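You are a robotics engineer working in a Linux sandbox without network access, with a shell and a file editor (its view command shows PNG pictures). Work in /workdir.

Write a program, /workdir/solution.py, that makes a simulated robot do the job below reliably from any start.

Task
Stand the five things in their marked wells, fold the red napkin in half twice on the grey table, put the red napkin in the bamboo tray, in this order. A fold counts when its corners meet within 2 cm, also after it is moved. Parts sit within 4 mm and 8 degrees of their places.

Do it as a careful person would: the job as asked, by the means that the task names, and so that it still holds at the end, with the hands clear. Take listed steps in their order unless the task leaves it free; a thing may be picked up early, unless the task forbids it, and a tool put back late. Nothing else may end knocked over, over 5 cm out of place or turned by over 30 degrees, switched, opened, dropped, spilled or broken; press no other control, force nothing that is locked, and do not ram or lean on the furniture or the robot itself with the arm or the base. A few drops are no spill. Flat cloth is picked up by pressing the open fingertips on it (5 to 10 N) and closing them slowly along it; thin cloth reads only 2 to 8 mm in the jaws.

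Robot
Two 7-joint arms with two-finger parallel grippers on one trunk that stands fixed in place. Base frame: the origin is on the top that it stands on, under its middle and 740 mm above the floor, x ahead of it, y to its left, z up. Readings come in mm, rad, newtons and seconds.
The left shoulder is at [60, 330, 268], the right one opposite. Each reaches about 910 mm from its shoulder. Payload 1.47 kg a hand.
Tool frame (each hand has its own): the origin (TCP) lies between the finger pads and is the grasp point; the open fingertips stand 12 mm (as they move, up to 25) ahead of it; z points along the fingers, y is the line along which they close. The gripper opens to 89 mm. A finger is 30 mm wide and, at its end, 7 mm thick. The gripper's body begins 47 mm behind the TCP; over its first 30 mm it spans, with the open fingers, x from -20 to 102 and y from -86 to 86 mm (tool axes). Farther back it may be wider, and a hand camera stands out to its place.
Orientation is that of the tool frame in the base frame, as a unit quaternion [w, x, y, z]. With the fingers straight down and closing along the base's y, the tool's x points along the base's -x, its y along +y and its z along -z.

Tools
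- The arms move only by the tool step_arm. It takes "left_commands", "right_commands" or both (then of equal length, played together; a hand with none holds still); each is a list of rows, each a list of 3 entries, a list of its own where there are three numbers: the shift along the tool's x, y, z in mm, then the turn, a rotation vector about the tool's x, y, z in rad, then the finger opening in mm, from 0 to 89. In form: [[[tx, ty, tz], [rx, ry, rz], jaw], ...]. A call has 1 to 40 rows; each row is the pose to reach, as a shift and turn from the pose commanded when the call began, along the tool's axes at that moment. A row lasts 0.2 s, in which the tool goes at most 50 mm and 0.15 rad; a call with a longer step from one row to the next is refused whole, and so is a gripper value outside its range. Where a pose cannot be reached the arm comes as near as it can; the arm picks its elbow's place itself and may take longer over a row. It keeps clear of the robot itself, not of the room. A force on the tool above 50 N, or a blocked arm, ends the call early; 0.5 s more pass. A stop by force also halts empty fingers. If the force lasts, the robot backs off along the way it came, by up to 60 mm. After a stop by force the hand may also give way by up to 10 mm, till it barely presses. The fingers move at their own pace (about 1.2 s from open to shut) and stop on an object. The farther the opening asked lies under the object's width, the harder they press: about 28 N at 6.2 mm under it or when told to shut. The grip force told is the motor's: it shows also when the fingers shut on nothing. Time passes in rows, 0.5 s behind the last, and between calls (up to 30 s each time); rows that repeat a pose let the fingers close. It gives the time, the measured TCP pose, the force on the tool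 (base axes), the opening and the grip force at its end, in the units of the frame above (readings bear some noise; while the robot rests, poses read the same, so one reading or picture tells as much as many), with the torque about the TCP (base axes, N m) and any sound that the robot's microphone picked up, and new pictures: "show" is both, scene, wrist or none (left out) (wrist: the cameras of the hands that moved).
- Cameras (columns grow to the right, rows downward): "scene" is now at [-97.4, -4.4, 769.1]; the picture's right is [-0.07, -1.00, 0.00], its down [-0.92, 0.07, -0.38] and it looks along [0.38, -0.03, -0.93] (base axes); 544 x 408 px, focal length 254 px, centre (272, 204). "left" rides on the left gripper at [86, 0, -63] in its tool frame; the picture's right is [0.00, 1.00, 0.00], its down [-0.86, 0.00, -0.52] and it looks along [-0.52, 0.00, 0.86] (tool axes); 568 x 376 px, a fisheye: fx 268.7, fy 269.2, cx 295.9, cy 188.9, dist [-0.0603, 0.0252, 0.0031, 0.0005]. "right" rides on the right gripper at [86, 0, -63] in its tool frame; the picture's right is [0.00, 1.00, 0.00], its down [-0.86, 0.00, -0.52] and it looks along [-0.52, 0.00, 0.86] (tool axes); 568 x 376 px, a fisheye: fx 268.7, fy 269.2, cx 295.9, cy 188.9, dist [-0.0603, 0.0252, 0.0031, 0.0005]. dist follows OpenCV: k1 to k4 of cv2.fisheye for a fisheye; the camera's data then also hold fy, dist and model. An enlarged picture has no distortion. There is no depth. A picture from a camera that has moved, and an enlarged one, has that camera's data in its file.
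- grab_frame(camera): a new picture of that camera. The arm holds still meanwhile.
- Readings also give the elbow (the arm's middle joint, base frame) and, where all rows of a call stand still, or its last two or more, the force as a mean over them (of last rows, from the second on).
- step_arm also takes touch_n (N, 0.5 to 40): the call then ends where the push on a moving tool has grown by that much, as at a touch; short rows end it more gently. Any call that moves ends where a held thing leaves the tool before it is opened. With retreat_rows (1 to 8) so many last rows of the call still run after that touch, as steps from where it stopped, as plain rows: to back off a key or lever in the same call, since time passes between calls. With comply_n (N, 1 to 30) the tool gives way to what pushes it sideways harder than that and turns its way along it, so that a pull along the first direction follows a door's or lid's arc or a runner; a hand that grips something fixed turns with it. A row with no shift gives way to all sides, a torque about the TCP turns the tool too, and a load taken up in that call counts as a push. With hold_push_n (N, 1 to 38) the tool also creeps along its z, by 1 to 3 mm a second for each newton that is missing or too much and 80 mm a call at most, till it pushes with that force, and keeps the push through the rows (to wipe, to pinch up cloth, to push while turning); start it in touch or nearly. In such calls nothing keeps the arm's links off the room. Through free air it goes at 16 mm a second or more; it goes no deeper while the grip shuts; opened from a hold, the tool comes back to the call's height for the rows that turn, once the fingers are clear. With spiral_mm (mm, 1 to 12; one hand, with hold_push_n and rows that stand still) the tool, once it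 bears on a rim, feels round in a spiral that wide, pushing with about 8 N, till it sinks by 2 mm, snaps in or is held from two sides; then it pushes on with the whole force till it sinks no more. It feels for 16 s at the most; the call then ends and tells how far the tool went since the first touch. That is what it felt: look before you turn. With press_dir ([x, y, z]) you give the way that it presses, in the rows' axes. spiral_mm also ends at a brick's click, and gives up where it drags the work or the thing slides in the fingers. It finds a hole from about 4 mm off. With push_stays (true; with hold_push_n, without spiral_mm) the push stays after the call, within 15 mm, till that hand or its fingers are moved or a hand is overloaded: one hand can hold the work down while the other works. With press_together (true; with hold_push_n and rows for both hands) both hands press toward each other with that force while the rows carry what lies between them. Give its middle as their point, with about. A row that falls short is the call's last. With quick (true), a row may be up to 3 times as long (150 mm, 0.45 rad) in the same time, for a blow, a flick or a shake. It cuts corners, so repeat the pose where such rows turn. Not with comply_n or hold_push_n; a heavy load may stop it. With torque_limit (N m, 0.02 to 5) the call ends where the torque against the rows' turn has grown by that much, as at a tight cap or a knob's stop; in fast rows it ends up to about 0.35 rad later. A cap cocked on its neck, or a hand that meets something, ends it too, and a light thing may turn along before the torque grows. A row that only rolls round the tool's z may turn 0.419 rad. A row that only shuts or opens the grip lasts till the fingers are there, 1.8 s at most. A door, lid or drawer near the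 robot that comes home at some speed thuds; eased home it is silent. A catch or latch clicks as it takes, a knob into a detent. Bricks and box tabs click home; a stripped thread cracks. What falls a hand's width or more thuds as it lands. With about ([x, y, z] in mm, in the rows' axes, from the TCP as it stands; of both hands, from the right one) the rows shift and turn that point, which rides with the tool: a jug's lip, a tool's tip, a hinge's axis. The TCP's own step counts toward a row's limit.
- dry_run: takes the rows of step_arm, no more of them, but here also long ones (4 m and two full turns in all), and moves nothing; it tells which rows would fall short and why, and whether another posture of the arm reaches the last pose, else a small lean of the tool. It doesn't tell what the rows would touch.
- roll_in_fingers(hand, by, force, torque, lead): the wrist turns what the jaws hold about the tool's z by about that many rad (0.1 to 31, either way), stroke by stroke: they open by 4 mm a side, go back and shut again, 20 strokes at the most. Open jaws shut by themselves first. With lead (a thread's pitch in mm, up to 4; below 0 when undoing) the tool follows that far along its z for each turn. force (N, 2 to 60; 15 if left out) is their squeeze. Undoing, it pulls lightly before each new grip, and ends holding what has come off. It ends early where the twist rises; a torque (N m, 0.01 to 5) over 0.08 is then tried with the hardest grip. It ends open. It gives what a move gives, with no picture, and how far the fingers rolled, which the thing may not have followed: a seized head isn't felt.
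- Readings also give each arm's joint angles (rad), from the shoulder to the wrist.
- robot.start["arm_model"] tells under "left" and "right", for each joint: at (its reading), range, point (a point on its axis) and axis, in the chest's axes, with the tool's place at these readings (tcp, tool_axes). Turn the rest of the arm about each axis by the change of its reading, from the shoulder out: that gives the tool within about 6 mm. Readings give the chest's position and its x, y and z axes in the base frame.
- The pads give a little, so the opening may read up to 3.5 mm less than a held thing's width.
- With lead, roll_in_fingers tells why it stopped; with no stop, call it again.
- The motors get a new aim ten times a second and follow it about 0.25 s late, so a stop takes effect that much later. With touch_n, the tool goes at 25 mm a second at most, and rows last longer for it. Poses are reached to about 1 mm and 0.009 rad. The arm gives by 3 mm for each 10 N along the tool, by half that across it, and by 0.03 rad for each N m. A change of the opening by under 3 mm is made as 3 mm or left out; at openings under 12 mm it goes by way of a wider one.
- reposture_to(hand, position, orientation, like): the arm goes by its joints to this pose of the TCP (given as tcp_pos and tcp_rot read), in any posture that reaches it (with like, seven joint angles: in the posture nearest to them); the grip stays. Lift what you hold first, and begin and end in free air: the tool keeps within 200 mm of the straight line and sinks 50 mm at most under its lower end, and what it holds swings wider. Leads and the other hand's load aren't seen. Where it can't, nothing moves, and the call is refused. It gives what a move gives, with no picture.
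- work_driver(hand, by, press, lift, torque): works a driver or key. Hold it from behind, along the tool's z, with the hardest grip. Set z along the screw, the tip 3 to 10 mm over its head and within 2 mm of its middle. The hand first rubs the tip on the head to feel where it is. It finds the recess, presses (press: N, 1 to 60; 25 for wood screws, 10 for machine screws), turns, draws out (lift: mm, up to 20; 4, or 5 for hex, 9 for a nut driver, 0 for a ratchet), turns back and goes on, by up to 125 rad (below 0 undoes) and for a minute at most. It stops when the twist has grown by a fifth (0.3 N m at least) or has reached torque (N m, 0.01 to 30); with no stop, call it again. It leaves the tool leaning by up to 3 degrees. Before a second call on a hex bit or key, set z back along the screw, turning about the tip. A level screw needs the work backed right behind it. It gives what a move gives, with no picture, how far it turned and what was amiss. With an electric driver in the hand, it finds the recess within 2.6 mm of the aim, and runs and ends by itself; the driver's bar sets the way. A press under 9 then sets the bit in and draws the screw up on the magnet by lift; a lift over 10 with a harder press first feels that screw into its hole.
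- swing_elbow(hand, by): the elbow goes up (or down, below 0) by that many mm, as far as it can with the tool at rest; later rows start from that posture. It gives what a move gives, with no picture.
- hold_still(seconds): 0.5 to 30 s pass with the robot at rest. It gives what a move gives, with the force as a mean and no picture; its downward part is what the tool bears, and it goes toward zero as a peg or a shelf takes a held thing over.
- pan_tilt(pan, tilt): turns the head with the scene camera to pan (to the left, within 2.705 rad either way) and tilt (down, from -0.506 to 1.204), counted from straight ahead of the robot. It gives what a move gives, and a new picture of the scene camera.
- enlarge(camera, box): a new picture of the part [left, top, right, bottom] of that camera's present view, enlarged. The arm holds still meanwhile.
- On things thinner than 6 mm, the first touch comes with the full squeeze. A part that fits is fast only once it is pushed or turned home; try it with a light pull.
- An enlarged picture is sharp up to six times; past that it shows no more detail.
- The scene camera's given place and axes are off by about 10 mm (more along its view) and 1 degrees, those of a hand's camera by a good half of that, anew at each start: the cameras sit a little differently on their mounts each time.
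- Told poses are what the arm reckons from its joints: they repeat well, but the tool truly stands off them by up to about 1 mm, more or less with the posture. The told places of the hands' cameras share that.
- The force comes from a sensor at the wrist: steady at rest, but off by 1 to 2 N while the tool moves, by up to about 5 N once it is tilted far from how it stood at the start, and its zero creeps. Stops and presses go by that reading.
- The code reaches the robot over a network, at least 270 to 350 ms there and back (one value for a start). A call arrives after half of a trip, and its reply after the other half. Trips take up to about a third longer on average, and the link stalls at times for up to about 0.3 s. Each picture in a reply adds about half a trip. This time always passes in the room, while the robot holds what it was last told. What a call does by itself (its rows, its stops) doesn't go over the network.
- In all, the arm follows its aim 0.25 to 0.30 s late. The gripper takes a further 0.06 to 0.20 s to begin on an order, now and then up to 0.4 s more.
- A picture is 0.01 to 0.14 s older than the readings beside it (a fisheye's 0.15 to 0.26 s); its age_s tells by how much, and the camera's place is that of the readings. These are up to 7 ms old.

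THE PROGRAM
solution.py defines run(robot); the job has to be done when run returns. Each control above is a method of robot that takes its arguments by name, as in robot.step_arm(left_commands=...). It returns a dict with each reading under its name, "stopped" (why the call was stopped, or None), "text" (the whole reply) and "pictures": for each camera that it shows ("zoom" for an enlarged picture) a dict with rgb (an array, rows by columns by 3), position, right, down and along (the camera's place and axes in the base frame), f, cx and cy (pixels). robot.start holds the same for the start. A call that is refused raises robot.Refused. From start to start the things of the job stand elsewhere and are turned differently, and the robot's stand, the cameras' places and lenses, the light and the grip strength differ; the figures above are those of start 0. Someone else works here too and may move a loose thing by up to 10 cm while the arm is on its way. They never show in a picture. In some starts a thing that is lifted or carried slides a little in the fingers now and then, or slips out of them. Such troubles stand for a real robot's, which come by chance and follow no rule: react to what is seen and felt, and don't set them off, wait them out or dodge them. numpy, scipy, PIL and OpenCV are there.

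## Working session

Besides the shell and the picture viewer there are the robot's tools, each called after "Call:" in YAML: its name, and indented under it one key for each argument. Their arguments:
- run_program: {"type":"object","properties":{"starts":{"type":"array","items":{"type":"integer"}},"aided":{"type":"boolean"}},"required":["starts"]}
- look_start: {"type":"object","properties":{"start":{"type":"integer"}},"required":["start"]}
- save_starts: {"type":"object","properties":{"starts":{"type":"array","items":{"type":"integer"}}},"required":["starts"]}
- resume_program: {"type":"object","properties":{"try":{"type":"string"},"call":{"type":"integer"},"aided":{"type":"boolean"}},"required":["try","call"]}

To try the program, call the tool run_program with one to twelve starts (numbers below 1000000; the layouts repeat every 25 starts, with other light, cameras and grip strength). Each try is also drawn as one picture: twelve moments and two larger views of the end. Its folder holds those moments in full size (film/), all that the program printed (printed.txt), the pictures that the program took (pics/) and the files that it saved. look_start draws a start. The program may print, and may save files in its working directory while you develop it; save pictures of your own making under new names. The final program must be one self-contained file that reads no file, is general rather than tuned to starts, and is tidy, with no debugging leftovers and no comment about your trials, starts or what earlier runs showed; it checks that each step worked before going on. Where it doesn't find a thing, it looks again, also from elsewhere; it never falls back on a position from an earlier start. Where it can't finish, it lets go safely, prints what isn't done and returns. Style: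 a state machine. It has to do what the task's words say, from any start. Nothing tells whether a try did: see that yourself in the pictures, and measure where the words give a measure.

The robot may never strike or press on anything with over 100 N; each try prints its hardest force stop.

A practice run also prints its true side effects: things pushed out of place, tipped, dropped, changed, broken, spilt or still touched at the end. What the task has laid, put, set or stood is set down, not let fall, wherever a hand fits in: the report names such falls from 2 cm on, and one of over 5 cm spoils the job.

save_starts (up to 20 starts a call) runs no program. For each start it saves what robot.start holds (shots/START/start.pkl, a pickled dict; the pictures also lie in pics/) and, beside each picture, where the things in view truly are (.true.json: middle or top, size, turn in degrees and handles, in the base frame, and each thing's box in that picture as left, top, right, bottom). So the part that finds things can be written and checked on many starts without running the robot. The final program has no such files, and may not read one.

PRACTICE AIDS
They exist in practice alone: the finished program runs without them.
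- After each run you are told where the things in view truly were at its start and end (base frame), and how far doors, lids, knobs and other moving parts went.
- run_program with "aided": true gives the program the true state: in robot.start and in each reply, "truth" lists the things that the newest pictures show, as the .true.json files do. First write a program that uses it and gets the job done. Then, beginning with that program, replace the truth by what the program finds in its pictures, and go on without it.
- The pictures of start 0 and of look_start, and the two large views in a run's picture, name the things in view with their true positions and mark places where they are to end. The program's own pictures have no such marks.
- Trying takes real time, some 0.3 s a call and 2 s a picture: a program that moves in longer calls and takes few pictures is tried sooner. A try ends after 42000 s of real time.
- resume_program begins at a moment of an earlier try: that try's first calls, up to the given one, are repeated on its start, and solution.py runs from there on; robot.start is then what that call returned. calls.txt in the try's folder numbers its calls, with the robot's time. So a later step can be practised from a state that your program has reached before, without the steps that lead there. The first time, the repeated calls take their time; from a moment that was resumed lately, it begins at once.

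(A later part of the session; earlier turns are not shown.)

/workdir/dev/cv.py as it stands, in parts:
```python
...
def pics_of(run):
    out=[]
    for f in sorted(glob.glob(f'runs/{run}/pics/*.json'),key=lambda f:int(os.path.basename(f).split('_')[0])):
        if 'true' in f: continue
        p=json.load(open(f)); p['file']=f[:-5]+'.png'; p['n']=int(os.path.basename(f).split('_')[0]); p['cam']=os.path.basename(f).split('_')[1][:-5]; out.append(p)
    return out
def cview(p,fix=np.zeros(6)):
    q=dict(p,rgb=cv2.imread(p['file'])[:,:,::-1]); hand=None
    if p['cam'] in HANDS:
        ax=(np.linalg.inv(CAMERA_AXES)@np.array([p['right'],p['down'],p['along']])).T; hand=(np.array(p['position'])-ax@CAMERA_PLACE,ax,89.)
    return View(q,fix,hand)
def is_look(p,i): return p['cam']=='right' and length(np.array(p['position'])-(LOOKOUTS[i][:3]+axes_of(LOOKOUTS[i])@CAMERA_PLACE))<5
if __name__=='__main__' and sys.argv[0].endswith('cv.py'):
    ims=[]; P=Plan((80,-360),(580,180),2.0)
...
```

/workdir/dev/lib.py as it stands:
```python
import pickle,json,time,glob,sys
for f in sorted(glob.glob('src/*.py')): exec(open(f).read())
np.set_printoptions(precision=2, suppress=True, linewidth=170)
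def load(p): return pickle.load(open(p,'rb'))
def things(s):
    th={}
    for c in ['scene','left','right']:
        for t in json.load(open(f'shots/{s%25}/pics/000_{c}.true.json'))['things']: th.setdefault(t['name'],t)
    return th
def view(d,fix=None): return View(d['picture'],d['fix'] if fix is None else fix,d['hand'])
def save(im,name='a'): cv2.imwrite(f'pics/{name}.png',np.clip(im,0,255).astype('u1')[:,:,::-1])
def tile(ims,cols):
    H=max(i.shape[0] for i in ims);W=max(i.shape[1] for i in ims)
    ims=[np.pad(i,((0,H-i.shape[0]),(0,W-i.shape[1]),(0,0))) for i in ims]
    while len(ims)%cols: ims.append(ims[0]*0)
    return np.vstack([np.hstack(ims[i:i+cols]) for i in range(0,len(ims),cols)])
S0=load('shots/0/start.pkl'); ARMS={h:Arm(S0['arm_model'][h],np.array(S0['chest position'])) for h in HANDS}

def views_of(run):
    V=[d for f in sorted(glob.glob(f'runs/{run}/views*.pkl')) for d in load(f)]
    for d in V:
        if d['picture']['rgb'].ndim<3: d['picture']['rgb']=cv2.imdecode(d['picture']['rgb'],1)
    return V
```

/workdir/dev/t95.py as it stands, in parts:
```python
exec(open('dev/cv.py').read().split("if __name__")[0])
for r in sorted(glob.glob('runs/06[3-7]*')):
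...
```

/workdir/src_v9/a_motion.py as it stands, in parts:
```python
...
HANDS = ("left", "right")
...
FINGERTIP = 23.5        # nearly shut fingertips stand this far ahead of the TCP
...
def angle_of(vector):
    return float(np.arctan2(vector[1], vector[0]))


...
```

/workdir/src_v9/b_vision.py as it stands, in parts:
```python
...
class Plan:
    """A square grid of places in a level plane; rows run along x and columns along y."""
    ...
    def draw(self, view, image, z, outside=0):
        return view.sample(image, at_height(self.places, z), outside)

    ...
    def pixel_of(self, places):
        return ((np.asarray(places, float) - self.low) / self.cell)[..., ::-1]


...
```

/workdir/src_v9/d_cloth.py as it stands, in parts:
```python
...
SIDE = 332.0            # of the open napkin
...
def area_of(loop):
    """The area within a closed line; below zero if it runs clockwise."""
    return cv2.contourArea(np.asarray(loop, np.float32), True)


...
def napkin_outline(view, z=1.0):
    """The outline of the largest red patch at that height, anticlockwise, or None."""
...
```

```bash
cd /workdir; grep -n "wall" -B22 -A12 src/a_motion.py | sed -n 1,140p; sed -n 232,335p src/f_job.py
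```

```text
164-        for i in range(7):
165-            points[i], axes[i] = turn @ self.points[i] + shift, turn @ self.axes[i]
166-            step = matrix_of(axes[i] * (joints[i] - self.zero[i]))
167-            turn, shift = step @ turn, step @ (shift - points[i]) + points[i]
168-        return turn @ self.tcp + shift, turn @ self.tool, points, axes
169-
170-    def solve(self, pose, joints, free=np.ones(7), rounds=10):
171-        """Joint angles for the pose by least change of the free joints, or None."""
172-        want, usable = axes_of(pose), free
173-        for _ in range(rounds):
174-            tcp, tool, points, axes = self.forward(joints)
175-            error = np.r_[(pose[:3] - tcp) / 300, cv2.Rodrigues(want @ tool.T)[0].ravel()]
176-            if np.abs(error).max() < 2e-3:
177-                return joints
178-            jacobian = np.vstack([np.cross(axes, tcp - points).T / 300, axes.T]) * usable
179-            change = jacobian.T @ np.linalg.solve(jacobian @ jacobian.T + 1e-4 * np.eye(6), error)
180-            wanted = joints + change / max(1.0, 2 * np.abs(change).max())
181-            joints = np.clip(wanted, self.low + 0.05, self.high - 0.05)
182-            usable = usable * (joints == wanted)
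183-        return None
184-
185-    def is_sound(self, joints):
186:        """Whether there is such a posture and its elbow is off the wall."""
187-        return joints is not None and self.forward(joints)[2][2:5, 0].min() > WALL_X
188-
189-    def posture(self, pose):
190-        """Joint angles for the pose with the elbow as straight up as it can be, or None."""
191-        wrist = pose[:3] - 247 * axes_of(pose)[:, 2]
192-        bearing, side = angle_of(wrist[:2] - self.foot), np.sign(self.axes[0, 2])
193-        seed = np.array([side * bearing, 0, 0, 2.0, 0, 1.1, side * wrap(bearing - pose[3])])
194-        joints = self.solve(pose, seed, np.array([1, 1, 0, 1, 1, 1, 1]), 30)
195-        joints = self.solve(pose, seed, rounds=30) if joints is None else joints
196-        return joints if self.is_sound(joints) else None
197-
198-    def follow(self, joints, poses):
199-        """Joint angles after the poses are followed in turn; None if that is unsound."""
200-        for pose in poses:
201-            joints = self.solve(pose, joints)
202-            if not self.is_sound(joints):
203-                return None
204-        return joints
205-
206:    def meets_wall(self, joints, poses):
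207:        """Whether following the poses would swing the elbow back toward the wall."""
208-        limit = min(WALL_X - 20, self.forward(joints)[2][2:5, 0].min() - 5)
209-        for pose in poses:
210-            joints = self.solve(pose, joints)
211-            if joints is None or self.forward(joints)[2][2:5, 0].min() < limit:
212-                return joints is not None
213-        return False
214-
215-    def foot_room(self, pose, opening):
216-        """How near the hand comes to the axis of its own arm's foot."""
217-        return length((hand_points(opening) @ axes_of(pose).T + pose[:3])[:, :2] - self.foot).min()
218-
219-    def balls(self, joints):
--
253-
254-    def measured(self, hand):
255-        w, x, y, z = self.reading[hand + "_tcp_rot"]
256-        return (np.array(self.reading[hand + "_tcp_pos"], float),
257-                Rotation.from_quat([x, y, z, w]).as_matrix())
258-
259-    def pose(self, hand):
260-        """The pose last commanded."""
261-        place, axes = self.aim[hand]
262-        return np.r_[place, angle_of(axes[:, 0]), np.arcsin(axes[2, 0]), np.arctan2(-axes[2, 1], -axes[2, 2])]
263-
264-    def rows(self, hand, poses, jaws):
265-        place, axes = self.aim[hand]
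266-        return [[(axes.T @ (pose[:3] - place)).tolist(),
267-                 rotvec_of(axes.T @ axes_of(pose)).tolist(), float(jaw)]
268-                for pose, jaw in zip(poses, jaws)]
269-
270-    def play(self, tracks, jaws=None, **options):
271-        """Plays a list of poses for each hand, together. Returns why it stopped, or None.
272-
273-        jaws gives a hand one opening, or one for each pose.
274-        """
275:        if any(self.arms[hand].meets_wall(self.joints(hand), poses) for hand, poses in tracks.items()):
276:            return "an elbow would meet the wall"
277-        count = max(len(poses) for poses in tracks.values())
278-        jaws = {hand: np.zeros(count) + (jaws or {}).get(hand, self.jaw[hand]) for hand in tracks}
279-        first = 0
280-        while first < count:
281-            last = min(count, first + 40)
282-            while max(abs(poses[last - 1][3] - poses[first][3]) for poses in tracks.values()) > 2.7:
283-                last -= 1
284-            commands = {hand + "_commands": self.rows(hand, poses[first:last], jaws[hand][first:last])
285-                        for hand, poses in tracks.items()}
286-            self.reading = self.robot.step_arm(**commands, **options)
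287-            stopped, short = self.reading["stopped"], "out of reach" in self.reading["text"]
288-            for hand, poses in tracks.items():
            grip = fallen_grip(kind, place, floor, heading, pitch)
            if not self.has_room(kind, grip) or ways and pitch != FALLEN_PITCH:
                continue
            try:
                rig.travel("right", hovering(grip), kind.opening)
                rig.move({"right": [raised(grip, 85)]})
            except Trouble:
                continue
            view = rig.look("right")
            rig.move({"right": [hovering(grip)]})
            plan = Plan(place - 70, place + 71, 2.0)
            near = np.all(np.abs(turned(plan.places - place, -heading)) < (22, 12), axis=-1)
            score, *closer = find_fallen([view], kind, plan, near, heading + np.radians(np.arange(-20, 21, 5)), floor)
            seen, heading = closer if score > LEAST_LYING_SCORE else (place, heading)
            seen = seen - 0.7 * turned(seen - place, -heading)[0] * unit(heading)
            marks = end_marks(view, kind, seen, floor, heading) if pitch == FALLEN_PITCH else 0.0
            ways.append((marks, fallen_grip(kind, seen, floor, heading, pitch)))
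        if not ways:
            raise Trouble(f"there is no way to grip the fallen {kind.name}")
        marks, grip = max(ways, key=lambda way: way[0])
        return grip, len(ways) == 2 or marks > LEAST_MARKS

    def way_to_free_spot(self, kind, grip, standing):
        """Poses that take a fallen thing to where it stands, or lies with both its ends in reach."""
        rig = self.rig
        for spot, heading in self.free_spots(kind):
            heading = grip[3] + wrap(heading - grip[3])
            goal = stood_up(kind, spot, heading) if standing else fallen_grip(kind, spot, 0.0, heading, grip[4])
            later = [] if standing else [fallen_grip(kind, spot, 0.0, heading + turn) for turn in (0, PI)]
            way = [hovering(grip), hovering(goal), raised(goal, 16)]
            if all(self.has_room(kind, pose) for pose in (goal, *later)) and rig.can_follow("right", way):
                return way
        raise Trouble(f"there is no room for the fallen {kind.name}")

    def stand_up(self):
        """Stands the fallen thing on a free spot; if its top is out of reach, first lays it there.
        Where there is no room for that, another thing is taken to its well first."""
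        rig, kind = self.rig, self.fallen[0]
        try:
            grip, standing = self.grip_for_fallen()
            rig.travel("right", hovering(grip), kind.opening)
            if not rig.can_follow("right", [grip]):
                rig.repose("right", rig.arms["right"].posture(hovering(grip)))
            way = self.way_to_free_spot(kind, grip, standing)
        except Trouble:
            if self.places:
                return self.pick
            raise
        rig.move({"right": [raised(grip, 30)]}, 25)
        rig.feel({"right": [grip]}, 4, 4)
        rig.set_jaws(["right"], 2 * kind.radius - 8)
        self.held, self.grip = kind, rig.pose("right")
        if not self.still_held():
            raise Trouble(f"the {kind.name} is not in the fingers")
        rig.move({"right": way}, 30)
        rig.feel({"right": [raised(way[-1], -32)]}, 3, 3)
        rig.set_jaws(["right"], kind.opening)
        self.held, back = None, approach_pose(rig.pose("right"))
        rig.move({"right": [back, hovering(back)]}, 25)
        self.handlings += 1
        return self.survey_things if self.handlings < MOST_HANDLINGS else None

    def approach(self):
        """Brings the open hand near a thing that it can grip. Returns its kind, hold and heading."""
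        rig, placing = self.rig, PLACING_HEADING + self.tray[2]
        for kind, place in self.places.items():
            others = [entry for entry in self.obstacles() if entry[0] is not kind]
            others += lying_posts(*self.fallen) if self.fallen else []
            ways = ways_to_grip(rig.arms["right"], kind, place, others, self.well_of(kind), placing)
            for hold, heading in islice(ways, 12):
                grip = grip_pose(hold, place, self.footing(kind), heading)
                try:
                    rig.travel("right", approach_pose(grip), kind.opening)
                except Trouble:
                    continue
                carry = carry_poses(hold, grip, self.well_of(kind), placing)
                if rig.reaches({"right": [raised(grip, 40), grip, *carry[:2]]}):
                    return kind, hold, heading
        raise Trouble("there is no way to grip a thing")

    def pick(self):
        rig = self.rig
        kind, hold, heading = self.approach()
        floor = self.footing(kind)
        place = trace_top(rig.look("right"), kind, self.places[kind], floor, 10.0)
        if place is None:
            raise Trouble(f"the {kind.name} is not where it was seen")
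        self.grip = grip_pose(hold, place, floor, heading)
        rig.move({"right": [raised(self.grip, 60), self.grip]}, 22)
        rig.set_jaws(["right"], 2 * kind.radius - 8)
        self.held, self.upright = hold, rig.measured("right")[1].T @ UP
        if not self.still_held():
            raise Trouble(f"the {kind.name} is not in the fingers")
        return self.carry

    def carry(self):
        way = carry_poses(self.held, self.grip, self.well_of(self.held), PLACING_HEADING + self.tray[2])
        self.rig.move({"right": way}, 35)
        if not self.still_held():
            raise Trouble(f"the {self.held.name} has left the fingers")
        return self.place

    def aim_at_well(self):
        """The pose that has the held thing's foot over its well, from one picture of both.
```

```bash
cd /workdir; cat > dev/t97.py <<'E'
exec(open('dev/cv.py').read().split("if __name__")[0])
ims=[]; P=Plan((80,-360),(580,180),1.5); Ps=[p for p in pics_of(sys.argv[1]) if p['n']>=int(sys.argv[2]) and p['cam'] in HANDS]
for i,p in enumerate(Ps):
    if is_look(p,1) and i+2<len(Ps):
        v=cview(p); im=np.clip(P.draw(v,v.rgb,1.0)[::-1,::-1]*1.2,0,255).astype('u1').copy(); o=napkin_outline(v)
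        q=Ps[i+2]; h=cview(q).hand; tip=h[0]+FINGERTIP*h[1][:,2]
        for s in (-22,22):
            k=P.pixel_of(tip[:2]+s*h[1][:2,1]); cv2.circle(im,(int(im.shape[1]-1-k[0]),int(im.shape[0]-1-k[1])),4,(0,255,255),-1)
        cv2.putText(im,f"{p['n']} {area_of(o)/SIDE**2 if o is not None else 0:.2f} {q['cam']} {tip.round()}",(3,14),0,0.5,(0,0,255),1); ims.append(im)
save(tile(ims,5))
E
python3 dev/t97.py 067_start105 560
```

```text
(no output)
```

View /workdir/pics/a.png

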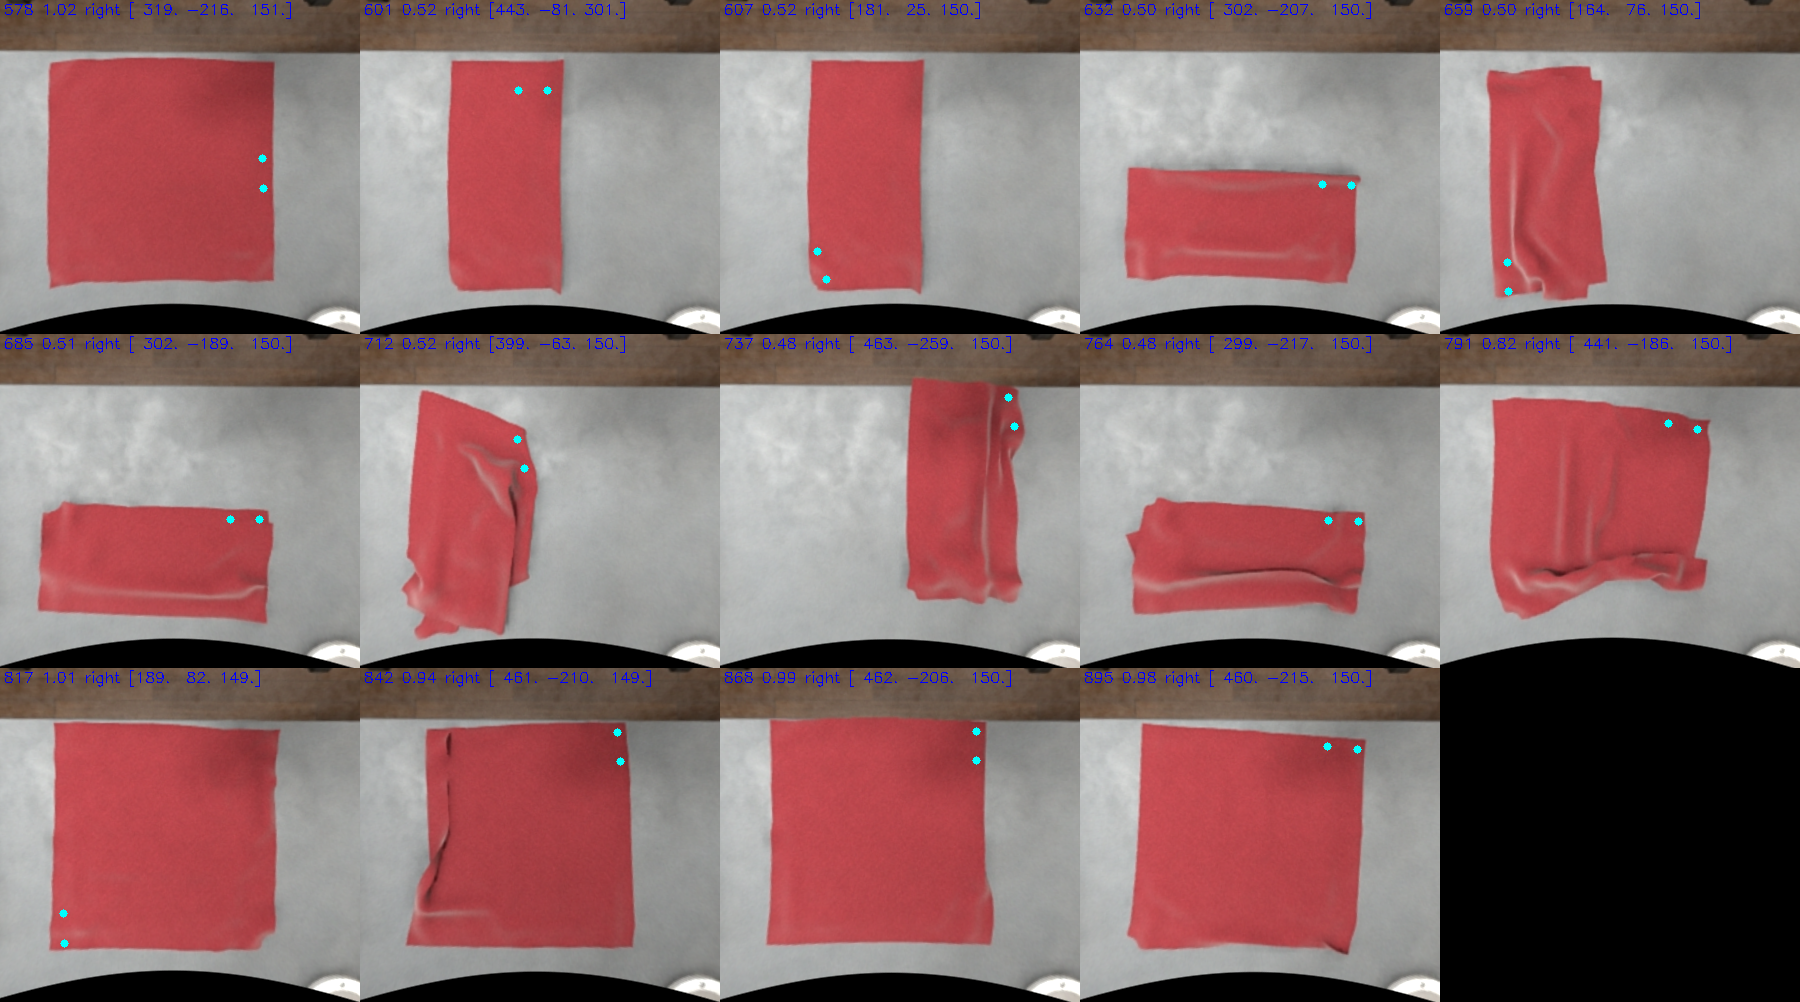

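```bash
cd /workdir; python3 - <<'E'
exec(open('dev/cv.py').read().split("if __name__")[0])
ims=[]
for p in pics_of('067_start105'):
    if 170<=p['n']<=300 and p['cam']=='right':
        h=cview(p).hand; im=cv2.imread(p['file'])[:,:,::-1].copy(); cv2.putText(im,f"{p['n']} {h[0].round()} {angle_of(h[1][:,0]):.1f}",(3,20),0,0.7,(0,255,255),2); ims.append(cv2.resize(im,None,fx=.66,fy=.66))
print(len(ims)); save(tile(ims,5))
E
sed -n 150,260p runs/067_start105/calls.txt | tr '\n' ';' | cut -c1-3500; sed -n 288,425p src/a_motion.py
```

```text
26
150 294.2 s hold_still;151 294.5 s grab_frame;152 296.8 s step_arm;153 298.1 s hold_still;154 298.4 s grab_frame;155 302.7 s step_arm;156 304.0 s hold_still;157 304.4 s grab_frame;158 307.4 s reposture_to;159 308.8 s hold_still;160 309.1 s grab_frame;161 310.9 s step_arm;162 312.2 s hold_still;163 312.6 s grab_frame;164 314.6 s step_arm;165 316.0 s hold_still;166 316.3 s grab_frame;167 325.1 s step_arm;168 326.5 s step_arm;169 327.9 s hold_still;170 328.2 s grab_frame;171 329.7 s step_arm;172 330.9 s step_arm;173 331.2 s dry_run;174 331.9 s dry_run;175 333.8 s step_arm;176 336.3 s step_arm;177 338.5 s step_arm;178 342.5 s step_arm;179 344.9 s step_arm;180 346.6 s step_arm;181 348.6 s step_arm;182 352.9 s step_arm;183 354.2 s hold_still;184 354.6 s grab_frame;185 356.9 s step_arm;186 358.2 s hold_still;187 358.5 s grab_frame;188 362.8 s step_arm;189 364.1 s hold_still;190 364.5 s grab_frame;191 367.3 s reposture_to;192 368.7 s hold_still;193 369.0 s grab_frame;194 371.8 s step_arm;195 373.1 s hold_still;196 373.5 s grab_frame;197 375.5 s step_arm;198 376.8 s hold_still;199 377.2 s grab_frame;200 386.1 s step_arm;201 387.4 s step_arm;202 388.8 s hold_still;203 389.1 s grab_frame;204 391.4 s step_arm;205 395.0 s reposture_to;206 396.3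 s step_arm;207 397.6 s hold_still;208 397.9 s grab_frame;209 399.4 s step_arm;210 400.5 s step_arm;211 400.8 s dry_run;212 401.4 s dry_run;213 403.4 s step_arm;214 405.9 s step_arm;215 408.1 s step_arm;216 416.1 s step_arm;217 418.5 s step_arm;218 420.7 s step_arm;219 422.8 s step_arm;220 425.7 s step_arm;221 427.1 s hold_still;222 427.4 s grab_frame;223 434.9 s reposture_to;224 436.2 s hold_still;225 436.5 s grab_frame;226 440.8 s step_arm;227 442.1 s hold_still;228 442.4 s grab_frame;229 445.3 s reposture_to;230 446.7 s hold_still;231 447.0 s grab_frame;232 448.9 s step_arm;233 450.2 s hold_still;234 450.6 s grab_frame;235 453.4 s step_arm;236 454.8 s hold_still;237 455.1 s grab_frame;238 463.9 s step_arm;239 464.3 s dry_run;240 465.6 s hold_still;241 465.9 s grab_frame;242 468.8 s step_arm;243 471.0 s step_arm;244 476.4 s step_arm;245 477.8 s hold_still;246 478.2 s enlarge;247 480.6 s step_arm;248 485.8 s step_arm;249 487.2 s step_arm;250 488.9 s step_arm;251 490.0 s step_arm;252 491.3 s hold_still;253 491.7 s grab_frame;254 496.2 s step_arm;255 497.6 s hold_still;256 497.9 s grab_frame;257 500.1 s step_arm;258 501.5 s hold_still;259 501.8 s grab_frame;260 506.2 s step_arm;
            for hand, poses in tracks.items():
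                self.jaw[hand] = float(jaws[hand][last - 1])
                self.aim[hand] = poses[last - 1][:3].copy(), axes_of(poses[last - 1])
                if "hold_push_n" in options and not stopped:
                    self.aim[hand][0][2] = self.measured(hand)[0][2] - GIVE * self.force(hand)[2]
                elif stopped or short or self.lag(hand) > 6 + GIVE * length(self.force(hand)):
                    self.aim[hand] = self.measured(hand)
            if stopped or short and last < count:
                return stopped or "a hand fell short of its goal"
            first = last
        return None

    def lag(self, hand):
        return float(length(self.measured(hand)[0] - self.aim[hand][0]))

    def is_at(self, hand, pose):
        place, axes = self.measured(hand)
        return length(place - pose[:3]) < 6 and length(rotvec_of(axes.T @ axes_of(pose))) < 0.15

    def lines(self, goals, stride=45.0):
        """Tracks in straight lines through each hand's goals, turning the short way to the first."""
        starts = {hand: self.pose(hand) for hand in goals}
        for hand, start in starts.items():
            start[3] = goals[hand][0][3] + wrap(start[3] - goals[hand][0][3])
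        return paced(starts, goals, stride)

    def move(self, goals, stride=45.0, jaw=None):
        """Moves the hands in straight lines through their goals, and checks that they arrive."""
        stopped = self.play(self.lines(goals, stride), None if jaw is None else dict.fromkeys(goals, jaw))
        if stopped or not all(self.is_at(hand, poses[-1]) for hand, poses in goals.items()):
            raise Trouble(stopped or "a hand fell short of its goal")

    def feel(self, goals, stride, force):
        """Moves the hands slowly toward their goals. Returns whether they met something."""
        return bool(self.play(self.lines(goals, stride), touch_n=force))

    def set_jaws(self, hands, opening):
        self.play({hand: [self.pose(hand)] for hand in hands}, dict.fromkeys(hands, opening))

    def reaches(self, goals):
        """Whether the robot itself finds each hand's goals in reach, taken in turn."""
        commands = {hand + "_commands": self.rows(hand, poses, [self.jaw[hand]] * len(poses))
                    for hand, poses in goals.items()}
        return "short" not in self.robot.dry_run(**commands)["text"]

    def can_follow(self, hand, goals):
        """Whether an arm can take its hand through the goals from its present posture, and stay sound."""
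        poses = self.lines({hand: goals})[hand]
        return self.arms[hand].follow(self.joints(hand), poses) is not None and self.reaches({hand: goals})

    def room_along(self, goals, obstacles):
        """The least room between the arms while the hands go through their goals.

        It is below zero where an arm cannot follow, or meets the robot or a ball given as an obstacle.
        """
        tracks = paced({hand: poses[0] for hand, poses in goals.items()}, goals, 70)
        joints = {hand: self.arms[hand].posture(poses[0]) for hand, poses in goals.items()}
        room = np.inf
        for stage in zip(*tracks.values()):
            for hand, pose in zip(tracks, stage):
                if joints[hand] is not None:
                    joints[hand] = self.arms[hand].follow(joints[hand], [pose])
                if joints[hand] is None or self.arms[hand].foot_room(pose, 44) < FOOT_ROOM:
                    return -np.inf
            arms = [self.arms[hand].balls(joints[hand]) for hand in joints]
            room = min([room] + [room_between(*pair) for pair in combinations(arms, 2)])
            if room < 0 or room_between(np.vstack(arms), np.vstack([obstacles, MAST_BALLS])) < 0:
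                return -np.inf
        return room

    def repose(self, hand, joints):
        """Brings an arm into a posture by its joints, through free air."""
        if self.pose(hand)[2] < HOVER / 2:
            self.move({hand: [hovering(self.pose(hand))]}, 25)
        place, axes = self.arms[hand].forward(joints)[:2]
        x, y, z, w = Rotation.from_matrix(axes).as_quat()
        try:
            self.reading = self.robot.reposture_to(hand=hand, position=place.tolist(),
                                                   orientation=[w, x, y, z], like=joints.tolist())
        except self.robot.Refused as refusal:
            raise Trouble(f"the {hand} arm cannot change its posture: {refusal}")
        self.aim[hand] = place, axes
        if self.reading["stopped"] or self.lag(hand) > 6:
            self.aim[hand] = self.measured(hand)
            raise Trouble(f"the {hand} arm did not arrive")

    def park_left(self):
        """Takes the left arm out of the way; where no way is found, from a little farther to the left."""
        for attempts_left in (3, 2, 1, 0) if np.abs(self.joints("left") - LEFT_PARK).max() > 0.3 else ():
            try:
                return self.repose("left", LEFT_PARK)
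            except Trouble:
                if not attempts_left:
                    raise
                self.play(self.lines({"left": [self.pose("left") + (15, 90, 40, 0, 0, 0)]}))

    def route(self, hand, goal):
        """A straight way to the goal that keeps the arm sound and its elbow up, or None."""
        arm, poses = self.arms[hand], self.lines({hand: [goal]})[hand]
        joints = arm.follow(self.joints(hand), poses)
        return poses if joints is not None and arm.elbow_lean(joints) < 90 else None

    def travel(self, hand, goal, jaw=None):
        """Takes an empty hand to a pose in free air: straight if it can, else by its joints."""
        poses = self.route(hand, goal)
        if poses is None or self.play({hand: poses}, None if jaw is None else {hand: jaw}) \
                or not self.is_at(hand, goal):
            joints = self.arms[hand].posture(goal)
            if joints is None:
                raise Trouble(f"the {hand} hand cannot reach its goal")
            self.repose(hand, joints)
            if jaw is not None and abs(jaw - self.gap(hand)) > 2:
                self.set_jaws([hand], jaw)

    def look(self, camera, around=None):
        """A new picture at rest: the whole view, or enlarged so that it just holds the points."""
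        self.reading = self.robot.hold_still(seconds=0.5)
        if around is None:
            picture = self.robot.grab_frame(camera=camera)["pictures"][camera]
        else:
            whole = self.foreseen(camera)
            pixels = whole.project(np.asarray(around, float))
            size = np.array(whole.rgb.shape[1::-1])
            box = np.r_[np.clip(pixels.min(0), 0, size - 20), np.clip(pixels.max(0) + 1, 20, size)]
            picture = self.robot.enlarge(camera=camera, box=[int(v) for v in box])["pictures"]["zoom"]
        return View(picture, self.fix[camera], self.hand_of(camera))

    def hand_of(self, camera):
        return (*self.measured(camera), self.gap(camera)) if camera in HANDS else None

    def foreseen(self, camera):
        """The camera's view from where it is now, with the picture taken at the start."""
        picture = dict(self.robot.start["pictures"][camera])
        if camera in HANDS:
            place, axes = self.measured(camera)
            picture["position"] = place + axes @ CAMERA_PLACE
            picture["right"], picture["down"], picture["along"] = CAMERA_AXES @ axes.T
        return View(picture, self.fix[camera])
```

View /workdir/pics/a.png

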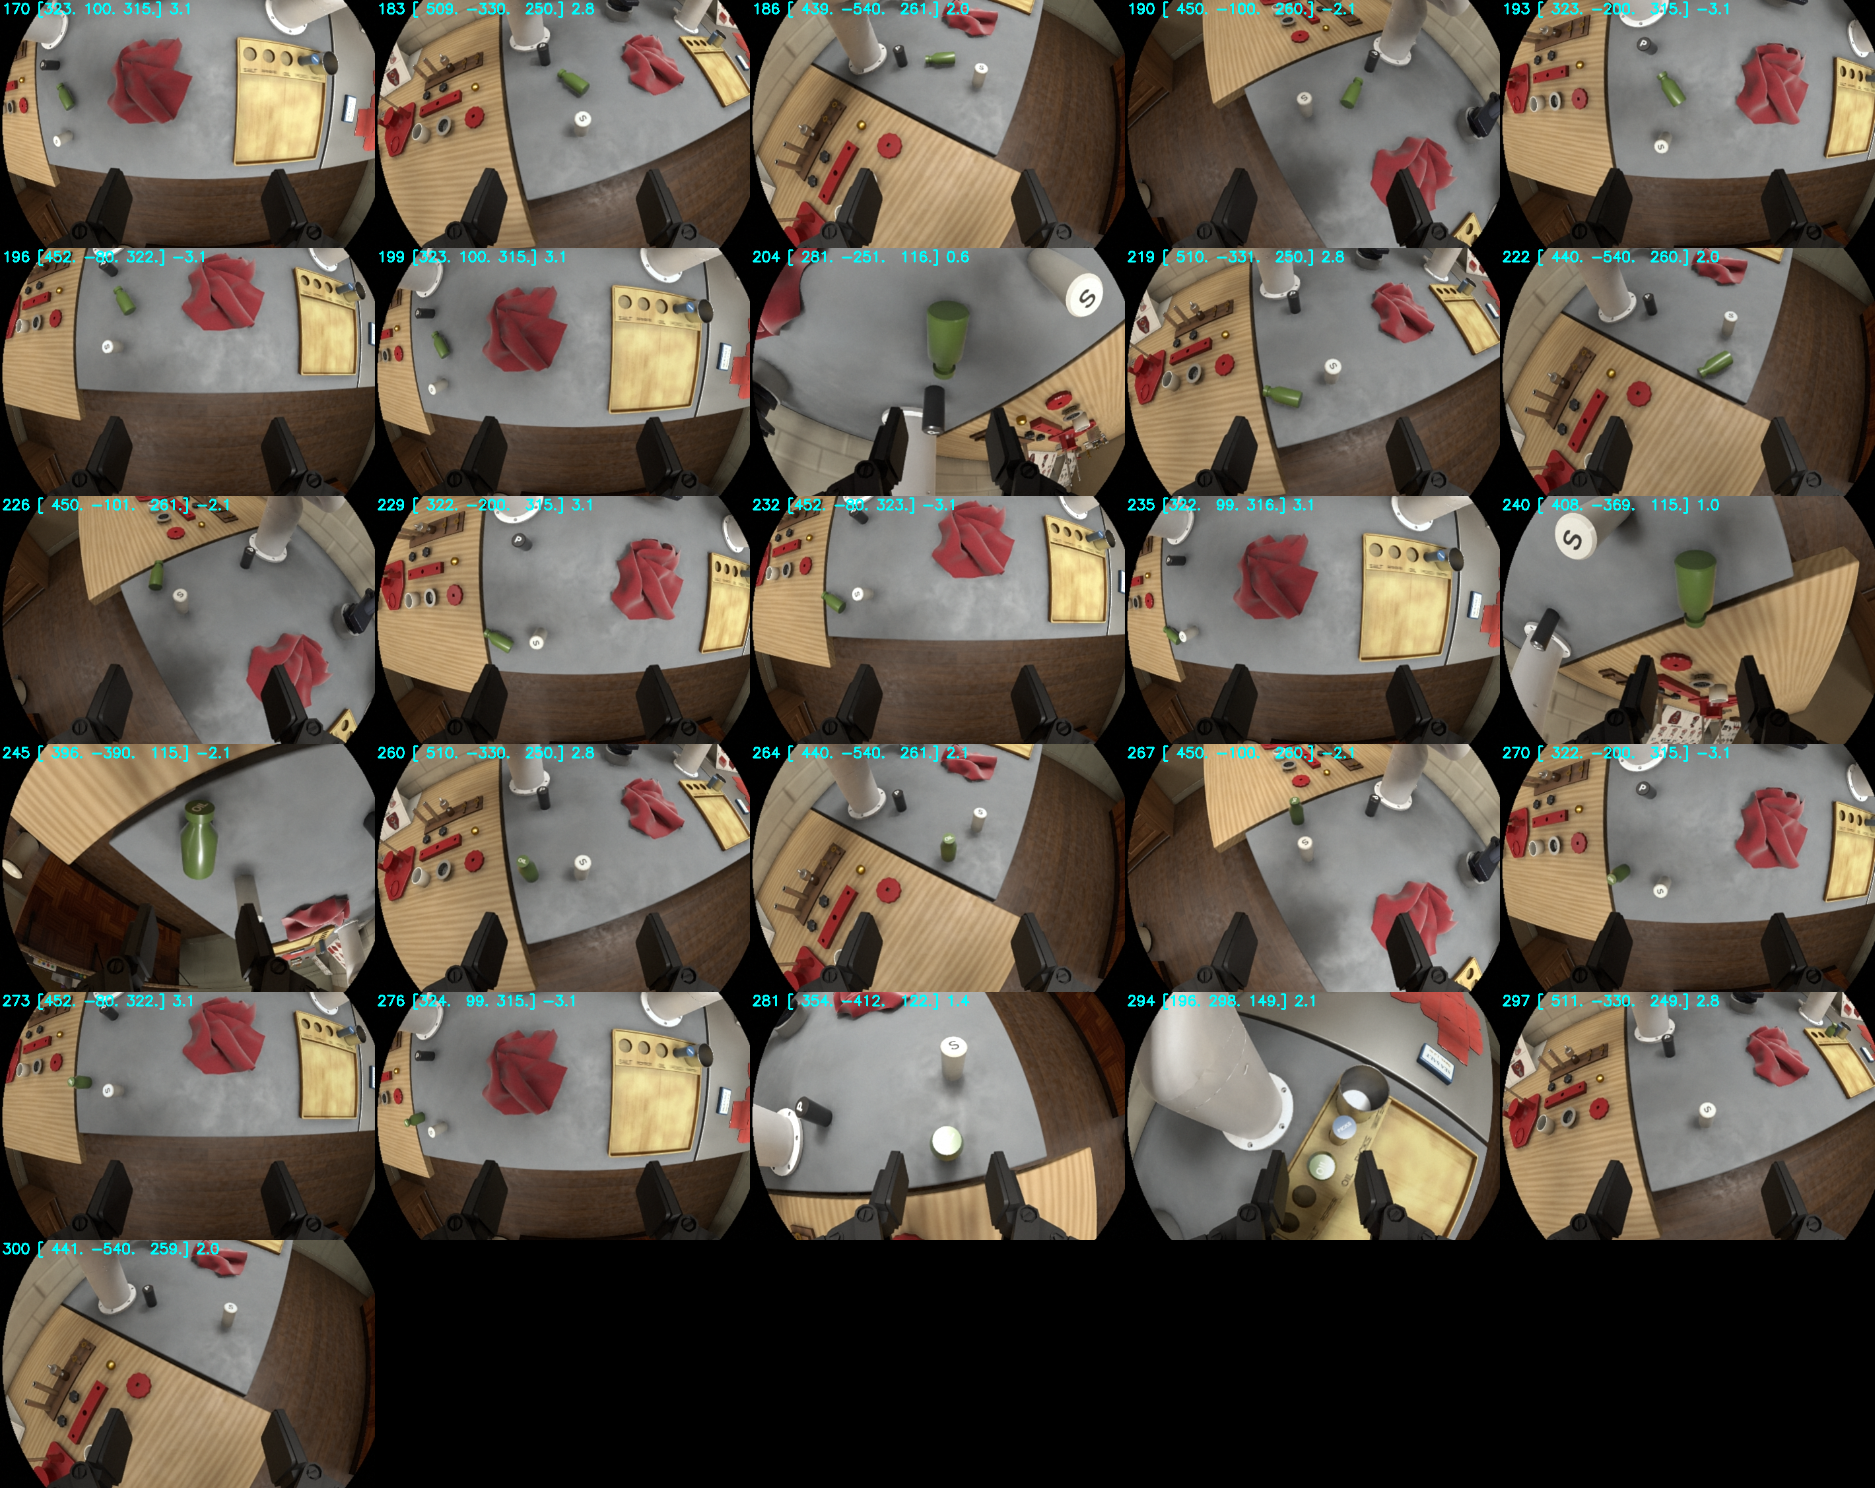

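```bash
cd /workdir; cat > dev/t98.py <<'E'
import glob,re,sys,numpy as np
np.set_printoptions(precision=0,suppress=True,linewidth=200)
L2=lambda v:np.linalg.norm(v,axis=-1)
T=lambda l:np.array(eval(l[l.index('[['):l.index(']]')+2]),float)
rows=[]
for f in sorted(sum([glob.glob(f'runs/{r}*/log.txt') for r in sys.argv[1:]],[])):
    L=open(f).read().split('\n'); st=''; pend=None; idx=None
    for i,l in enumerate(L):
        if l.startswith('STATE') and 'survey' not in l: st=l.split()[1]
        if l.startswith('   pinch half'):
            P=eval(l[14:]); a,b=np.array(P['left'][0]),np.array(P['right'][0]); u=(b-a)/L2(b-a); n=np.array([-u[1],u[0]])
            q=np.c_[(last[:,:2]-(a+b)/2)@u,(last[:,:2]-(a+b)/2)@n]
            idx={(s,t):int(np.argmax(q@(s,t))) for s in(1,-1) for t in (1,-1)}
            pend=[(q[idx[s,1]]*(1,1)-q[idx[s,-1]]*(1,-1)) for s in(-1,1)]; ang=np.degrees(np.arctan2(u[1],u[0])); out=''
        if l.startswith('   SNAP') and idx and ('scooped' in l or 'laid' in l or 'down' in l) and st=='fold_again':
            c=T(l); print('          ',l.split()[1],'head',c[idx[1,1]]-c[idx[1,-1]],'tail',c[idx[-1,1]]-c[idx[-1,-1]])
        if l.startswith('   TRUE'):
            last=c=T(l)
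            if st=='fold_once' and pend is not None:
                t=c[idx[-1,1]]-c[idx[-1,-1]]; h=c[idx[1,1]]-c[idx[1,-1]]
                print(f[5:17],'ang %.0f'%ang,'geom tail',pend[0],'head',pend[1],'| tail',t,'head',h, 'hx',c[idx[1,1]][0]); rows.append(np.r_[pend[0],pend[1],t,h]); pend=None
R=np.array(rows); print(np.median(R,0)); print(R.mean(0)); print(R.std(0))
E
python3 dev/t98.py 063 064 065 066
```

```text
064_start59/ ang -89 geom tail [-2.  3.] head [4. 1.] | tail [-7.  2.  0.] head [-25.  -2.   0.] hx 449.0
064_start59/ ang -92 geom tail [10.  4.] head [ 9. -5.] | tail [25.  2.  0.] head [5. 1. 2.] hx 473.0
064_start60/ ang -94 geom tail [7. 4.] head [8. 6.] | tail [12.  5.  2.] head [6. 3. 0.] hx 474.0
           scooped head [4. 2. 7.] tail [12.  5.  2.]
           down head [-2.  1.  7.] tail [7. 4. 4.]
           laid head [-14.   1.   0.] tail [7. 4. 1.]
064_start61/ ang -89 geom tail [10.  9.] head [14. -3.] | tail [ 11. -14.  -1.] head [ 2.  0. -6.] hx 520.0
064_start62/ ang -90 geom tail [7. 7.] head [ 8. -3.] | tail [-1.  0.  4.] head [1. 1. 0.] hx 472.0
           scooped head [ 4. -2.  9.] tail [2. 0. 3.]
           down head [-2. -2.  7.] tail [2. 0. 5.]
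           laid head [-10.  -4.   4.] tail [1. 1. 1.]
064_start63/ ang -89 geom tail [-5. -2.] head [-6. -3.] | tail [-1. -1.  7.] head [-7. -1.  7.] hx 470.0
           scooped head [ 5. -3. 10.] tail [1. 0. 7.]
           down head [-3. -4.  9.] tail [ 2. -1.  8.]
           laid head [-9. -3. -7.] tail [ 1. -1.  4.]
064_start64/ ang -92 geom tail [ 3. -5.] head [-3.  3.] | tail [10.  5. 10.] head [17. 23.  1.] hx 463.0
           scooped head [13. 15. 24.] tail [12.  5. 11.]
           down head [-6. 13. 26.] tail [12.  5. 11.]
           laid head [-26.  10.   6.] tail [11.  7.  9.]
064_start65/ ang -89 geom tail [ 1. 11.] head [3. 1.] | tail [-1.  3.  0.] head [-4.  1.  0.] hx 476.0
064_start65/ ang -89 geom tail [4. 4.] head [18. -5.] | tail [13. 10. -2.] head [  8.  -3. -15.] hx 507.0
064_start67/ ang -92 geom tail [10.  5.] head [18. -7.] | tail [ 6. -1.  5.] head [10.  2.  0.] hx 473.0
           scooped head [ 7.  4. 11.] tail [ 6. -1.  5.]
           down head [-3.  3. 12.] tail [ 5. -2.  7.]
           laid head [-14.   1.   5.] tail [6. 0. 8.]
064_start68/ ang -88 geom tail [19.  6.] head [12. -6.] | tail [7. 5. 1.] head [3. 5. 1.] hx 477.0
           scooped head [2. 5. 6.] tail [7. 5. 1.]
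           down head [-2.  5.  6.] tail [5. 4. 0.]
           laid head [-8.  2. -2.] tail [4. 4. 0.]
064_start69/ ang 3 geom tail [ 21. -16.] head [-4.  3.] | tail [5. 1. 0.] head [-29.  -6.  -6.] hx 444.0
           scooped head [  4. -13.  10.] tail [5. 1. 0.]
           down head [ -2. -13.   9.] tail [5. 1. 0.]
           laid head [  1.  -9. -17.] tail [3. 1. 0.]
064_start70/ ang -92 geom tail [7. 9.] head [14.  1.] | tail [5. 6. 1.] head [10.  0.  1.] hx 474.0
           scooped head [ 6. -1. 11.] tail [7. 6. 1.]
           down head [-3. -1. 11.] tail [4. 4. 1.]
           laid head [-14.  -1.   0.] tail [4. 3. 1.]
065_start71/ ang -91 geom tail [-9.  4.] head [-19.  -2.] | tail [-6.  3.  1.] head [-15.  -7.  21.] hx 469.0
065_start71/ ang -89 geom tail [-5. 11.] head [9. 2.] | tail [-21.  18.   0.] head [2. 4. 1.] hx 480.0
           scooped head [ 5. -1.  9.] tail [-20.  18.   0.]
           down head [ 5. -1.  9.] tail [-20.  18.   0.]
           laid head [ 4.  2. -1.] tail [-19.  18.   0.]
065_start72/ ang -90 geom tail [-1.  1.] head [2. 5.] | tail [-5.  0.  0.] head [2. 5. 2.] hx 479.0
           scooped head [3. 3. 7.] tail [-4.  0.  0.]
           down head [-2.  3.  6.] tail [-4.  0.  1.]
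           laid head [-9.  2. -2.] tail [-4.  0.  0.]
065_start73/ ang -90 geom tail [ 2. -1.] head [3. 3.] | tail [2. 1. 1.] head [ 3. -3.  3.] hx 479.0
           scooped head [ 2. -3.  6.] tail [2. 1. 1.]
           down head [-2. -3.  4.] tail [2. 0. 1.]
           laid head [-10.  -2.  -2.] tail [2. 0. 1.]
065_start74/ ang -92 geom tail [17. -5.] head [13. -9.] | tail [14.  3.  8.] head [7. 1. 0.] hx 485.0
065_start74/ ang -7 geom tail [-8. -2.] head [-21.  -2.] | tail [-3. -1.  3.] head [-12.   1.   8.] hx 476.0
           scooped head [1. 7. 4.] tail [-1. -1.  4.]
           down head [-2.  7.  3.] tail [ 0. -1.  6.]
           laid head [-3.  3. -7.] tail [-1. -2.  0.]
065_start76/ ang -91 geom tail [-9. -2.] head [-14.  -5.] | tail [-6.  4.  1.] head [-12.   1.   0.] hx 475.0
           scooped head [12. -2. 25.] tail [-5.  4.  1.]
           down head [-7. -4. 25.] tail [-5.  4.  1.]
           laid head [-10.   0. -15.] tail [-5.  4.  2.]
065_start77/ ang -91 geom tail [ 7. -1.] head [5. 4.] | tail [11.  4.  0.] head [6. 3. 0.] hx 485.0
065_start77/ ang -90 geom tail [6. 2.] head [10.  0.] | tail [5. 6. 0.] head [11.  0.  0.] hx 483.0
           scooped head [ 5. -2. 11.] tail [7. 6. 0.]
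           down head [-3. -3. 11.] tail [6. 6. 0.]
           laid head [-16.  -2.   1.] tail [5. 6. 0.]
065_start78/ ang -90 geom tail [5. 4.] head [-0. -8.] | tail [-3.  1.  3.] head [-4.  2.  0.] hx 477.0
           scooped head [0. 2. 1.] tail [-3.  1.  3.]
           down head [-1.  3.  0.] tail [-4. -1.  2.]
           laid head [ 0.  1. -2.] tail [-3.  1.  2.]
065_start79/ ang -91 geom tail [10.  5.] head [12. -6.] | tail [10. 11. -1.] head [9. 7. 0.] hx 483.0
065_start79/ ang -88 geom tail [11. 12.] head [16.  0.] | tail [ 1. -1.  1.] head [10.  2.  0.] hx 487.0
           scooped head [ 4.  2. 10.] tail [ 2. -1.  2.]
           down head [-3.  1.  9.] tail [2. 0. 3.]
           laid head [-12.  -2.   1.] tail [ 2. -1.  2.]
065_start80/ ang -91 geom tail [11.  8.] head [13.  1.] | tail [10.  5.  2.] head [3. 6. 0.] hx 483.0
065_start80/ ang -85 geom tail [13. 21.] head [17. -3.] | tail [2. 2. 0.] head [4. 4. 3.] hx 483.0
           scooped head [ 5.  1. 12.] tail [2. 2. 0.]
           down head [-3. -1. 12.] tail [2. 2. 0.]
           laid head [-14.  -1.  -2.] tail [3. 1. 0.]
065_start81/ ang -89 geom tail [8. 0.] head [10. -3.] | tail [8. 8. 0.] head [11.  1.  0.] hx 484.0
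           scooped head [ 6.  1. 11.] tail [10.  9.  0.]
           down head [-3.  0. 11.] tail [8. 9. 0.]
           laid head [-16.  -2.  -3.] tail [7. 9. 0.]
065_start82/ ang -89 geom tail [10.  6.] head [ 6. -1.] | tail [8. 5. 3.] head [0. 0. 1.] hx 477.0
           scooped head [0. 0. 1.] tail [7. 4. 3.]
           down head [0. 0. 1.] tail [7. 4. 3.]
           laid head [1. 0. 4.] tail [8. 4. 3.]
           scooped head [-1.  6. -1.] tail [8. 4. 3.]
           down head [ 0.  7. -3.] tail [4. 1. 4.]
           laid head [-1.  3. -2.] tail [4. 1. 0.]
066_start83/ ang -93 geom tail [11. -1.] head [6. 7.] | tail [10.  0. 10.] head [4. 6. 1.] hx 483.0
           scooped head [3. 6. 7.] tail [11.  0. 10.]
           down head [-2.  5.  6.] tail [10. -2. 12.]
           laid head [-11.   2.   0.] tail [9. 2. 3.]
066_start84/ ang -91 geom tail [2. 3.] head [-2.  6.] | tail [5. 9. 0.] head [1. 4. 0.] hx 483.0
           scooped head [2. 6. 5.] tail [5. 8. 0.]
           down head [-2.  5.  4.] tail [6. 7. 0.]
           laid head [-9.  0. -3.] tail [5. 8. 0.]
066_start85/ ang -93 geom tail [9. 3.] head [7. 2.] | tail [20.  6.  0.] head [6. 4. 0.] hx 484.0
066_start85/ ang -90 geom tail [5. 2.] head [11. -4.] | tail [1. 1. 2.] head [4. 2. 1.] hx 486.0
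           scooped head [3. 1. 5.] tail [3. 0. 2.]
           down head [-1.  0.  4.] tail [2. 0. 2.]
           laid head [-8. -1.  0.] tail [2. 0. 2.]
066_start87/ ang -86 geom tail [ 6. 19.] head [10. -5.] | tail [0. 3. 0.] head [-2.  3.  0.] hx 482.0
           scooped head [2. 1. 4.] tail [5. 5. 0.]
           down head [-1.  1.  4.] tail [4. 6. 4.]
           laid head [-7. -1.  2.] tail [4. 5. 0.]
066_start88/ ang -92 geom tail [12. -4.] head [ 8. -7.] | tail [14.  5.  9.] head [5. 5. 0.] hx 479.0
066_start88/ ang -89 geom tail [ 5. -1.] head [18. -0.] | tail [ 1. -1.  1.] head [9. 1. 0.] hx 486.0
           scooped head [4. 0. 9.] tail [ 1. -2.  1.]
           down head [-3. -1.  7.] tail [ 1. -2.  1.]
           laid head [-15.   3. -10.] tail [ 1. -1.  1.]
066_start90/ ang -91 geom tail [-13.  -4.] head [-10.   0.] | tail [-8.  2.  1.] head [-11.   1.   0.] hx 477.0
           scooped head [ 9.  0. 22.] tail [-8.  2.  1.]
           down head [ 9.  0. 22.] tail [-8.  2.  1.]
           laid head [ 3. -7.  5.] tail [-7.  2.  1.]
           scooped head [-11. -19.  47.] tail [-5.  3.  0.]
           down head [-82.  17.  19.] tail [-5.  2.  2.]
           laid head [  3. -21.   1.] tail [-5.  3.  1.]
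066_start91/ ang -90 geom tail [0. 4.] head [ 5. -3.] | tail [-2.  3.  1.] head [-2.  3.  1.] hx 483.0
           scooped head [ 2. -3.  6.] tail [0. 3. 1.]
           down head [-2. -3.  5.] tail [0. 3. 1.]
           laid head [-10.  -2.  -3.] tail [-1.  3.  1.]
066_start92/ ang -90 geom tail [-1.  4.] head [ 1. -6.] | tail [-2.  3.  1.] head [-3. -2.  6.] hx 482.0
           scooped head [16. -7. 31.] tail [-1.  2.  1.]
           down head [ -8. -10.  31.] tail [-2.  2.  1.]
           laid head [-14.  -6. -20.] tail [-1.  2.  1.]
066_start93/ ang -92 geom tail [-1.  2.] head [10.  7.] | tail [0. 1. 0.] head [8. 5. 0.] hx 482.0
           scooped head [4. 7. 9.] tail [2. 1. 0.]
           down head [-2.  7.  8.] tail [1. 1. 0.]
           laid head [-11.   5.  -3.] tail [1. 1. 0.]
[ 6.  3.  8. -1.  4.  3.  1.  3.  2.  0.]
[ 5.  3.  6. -1.  4.  3.  2.  1.  2.  1.]
[8. 6. 9. 4. 8. 5. 3. 9. 5. 5.]
```

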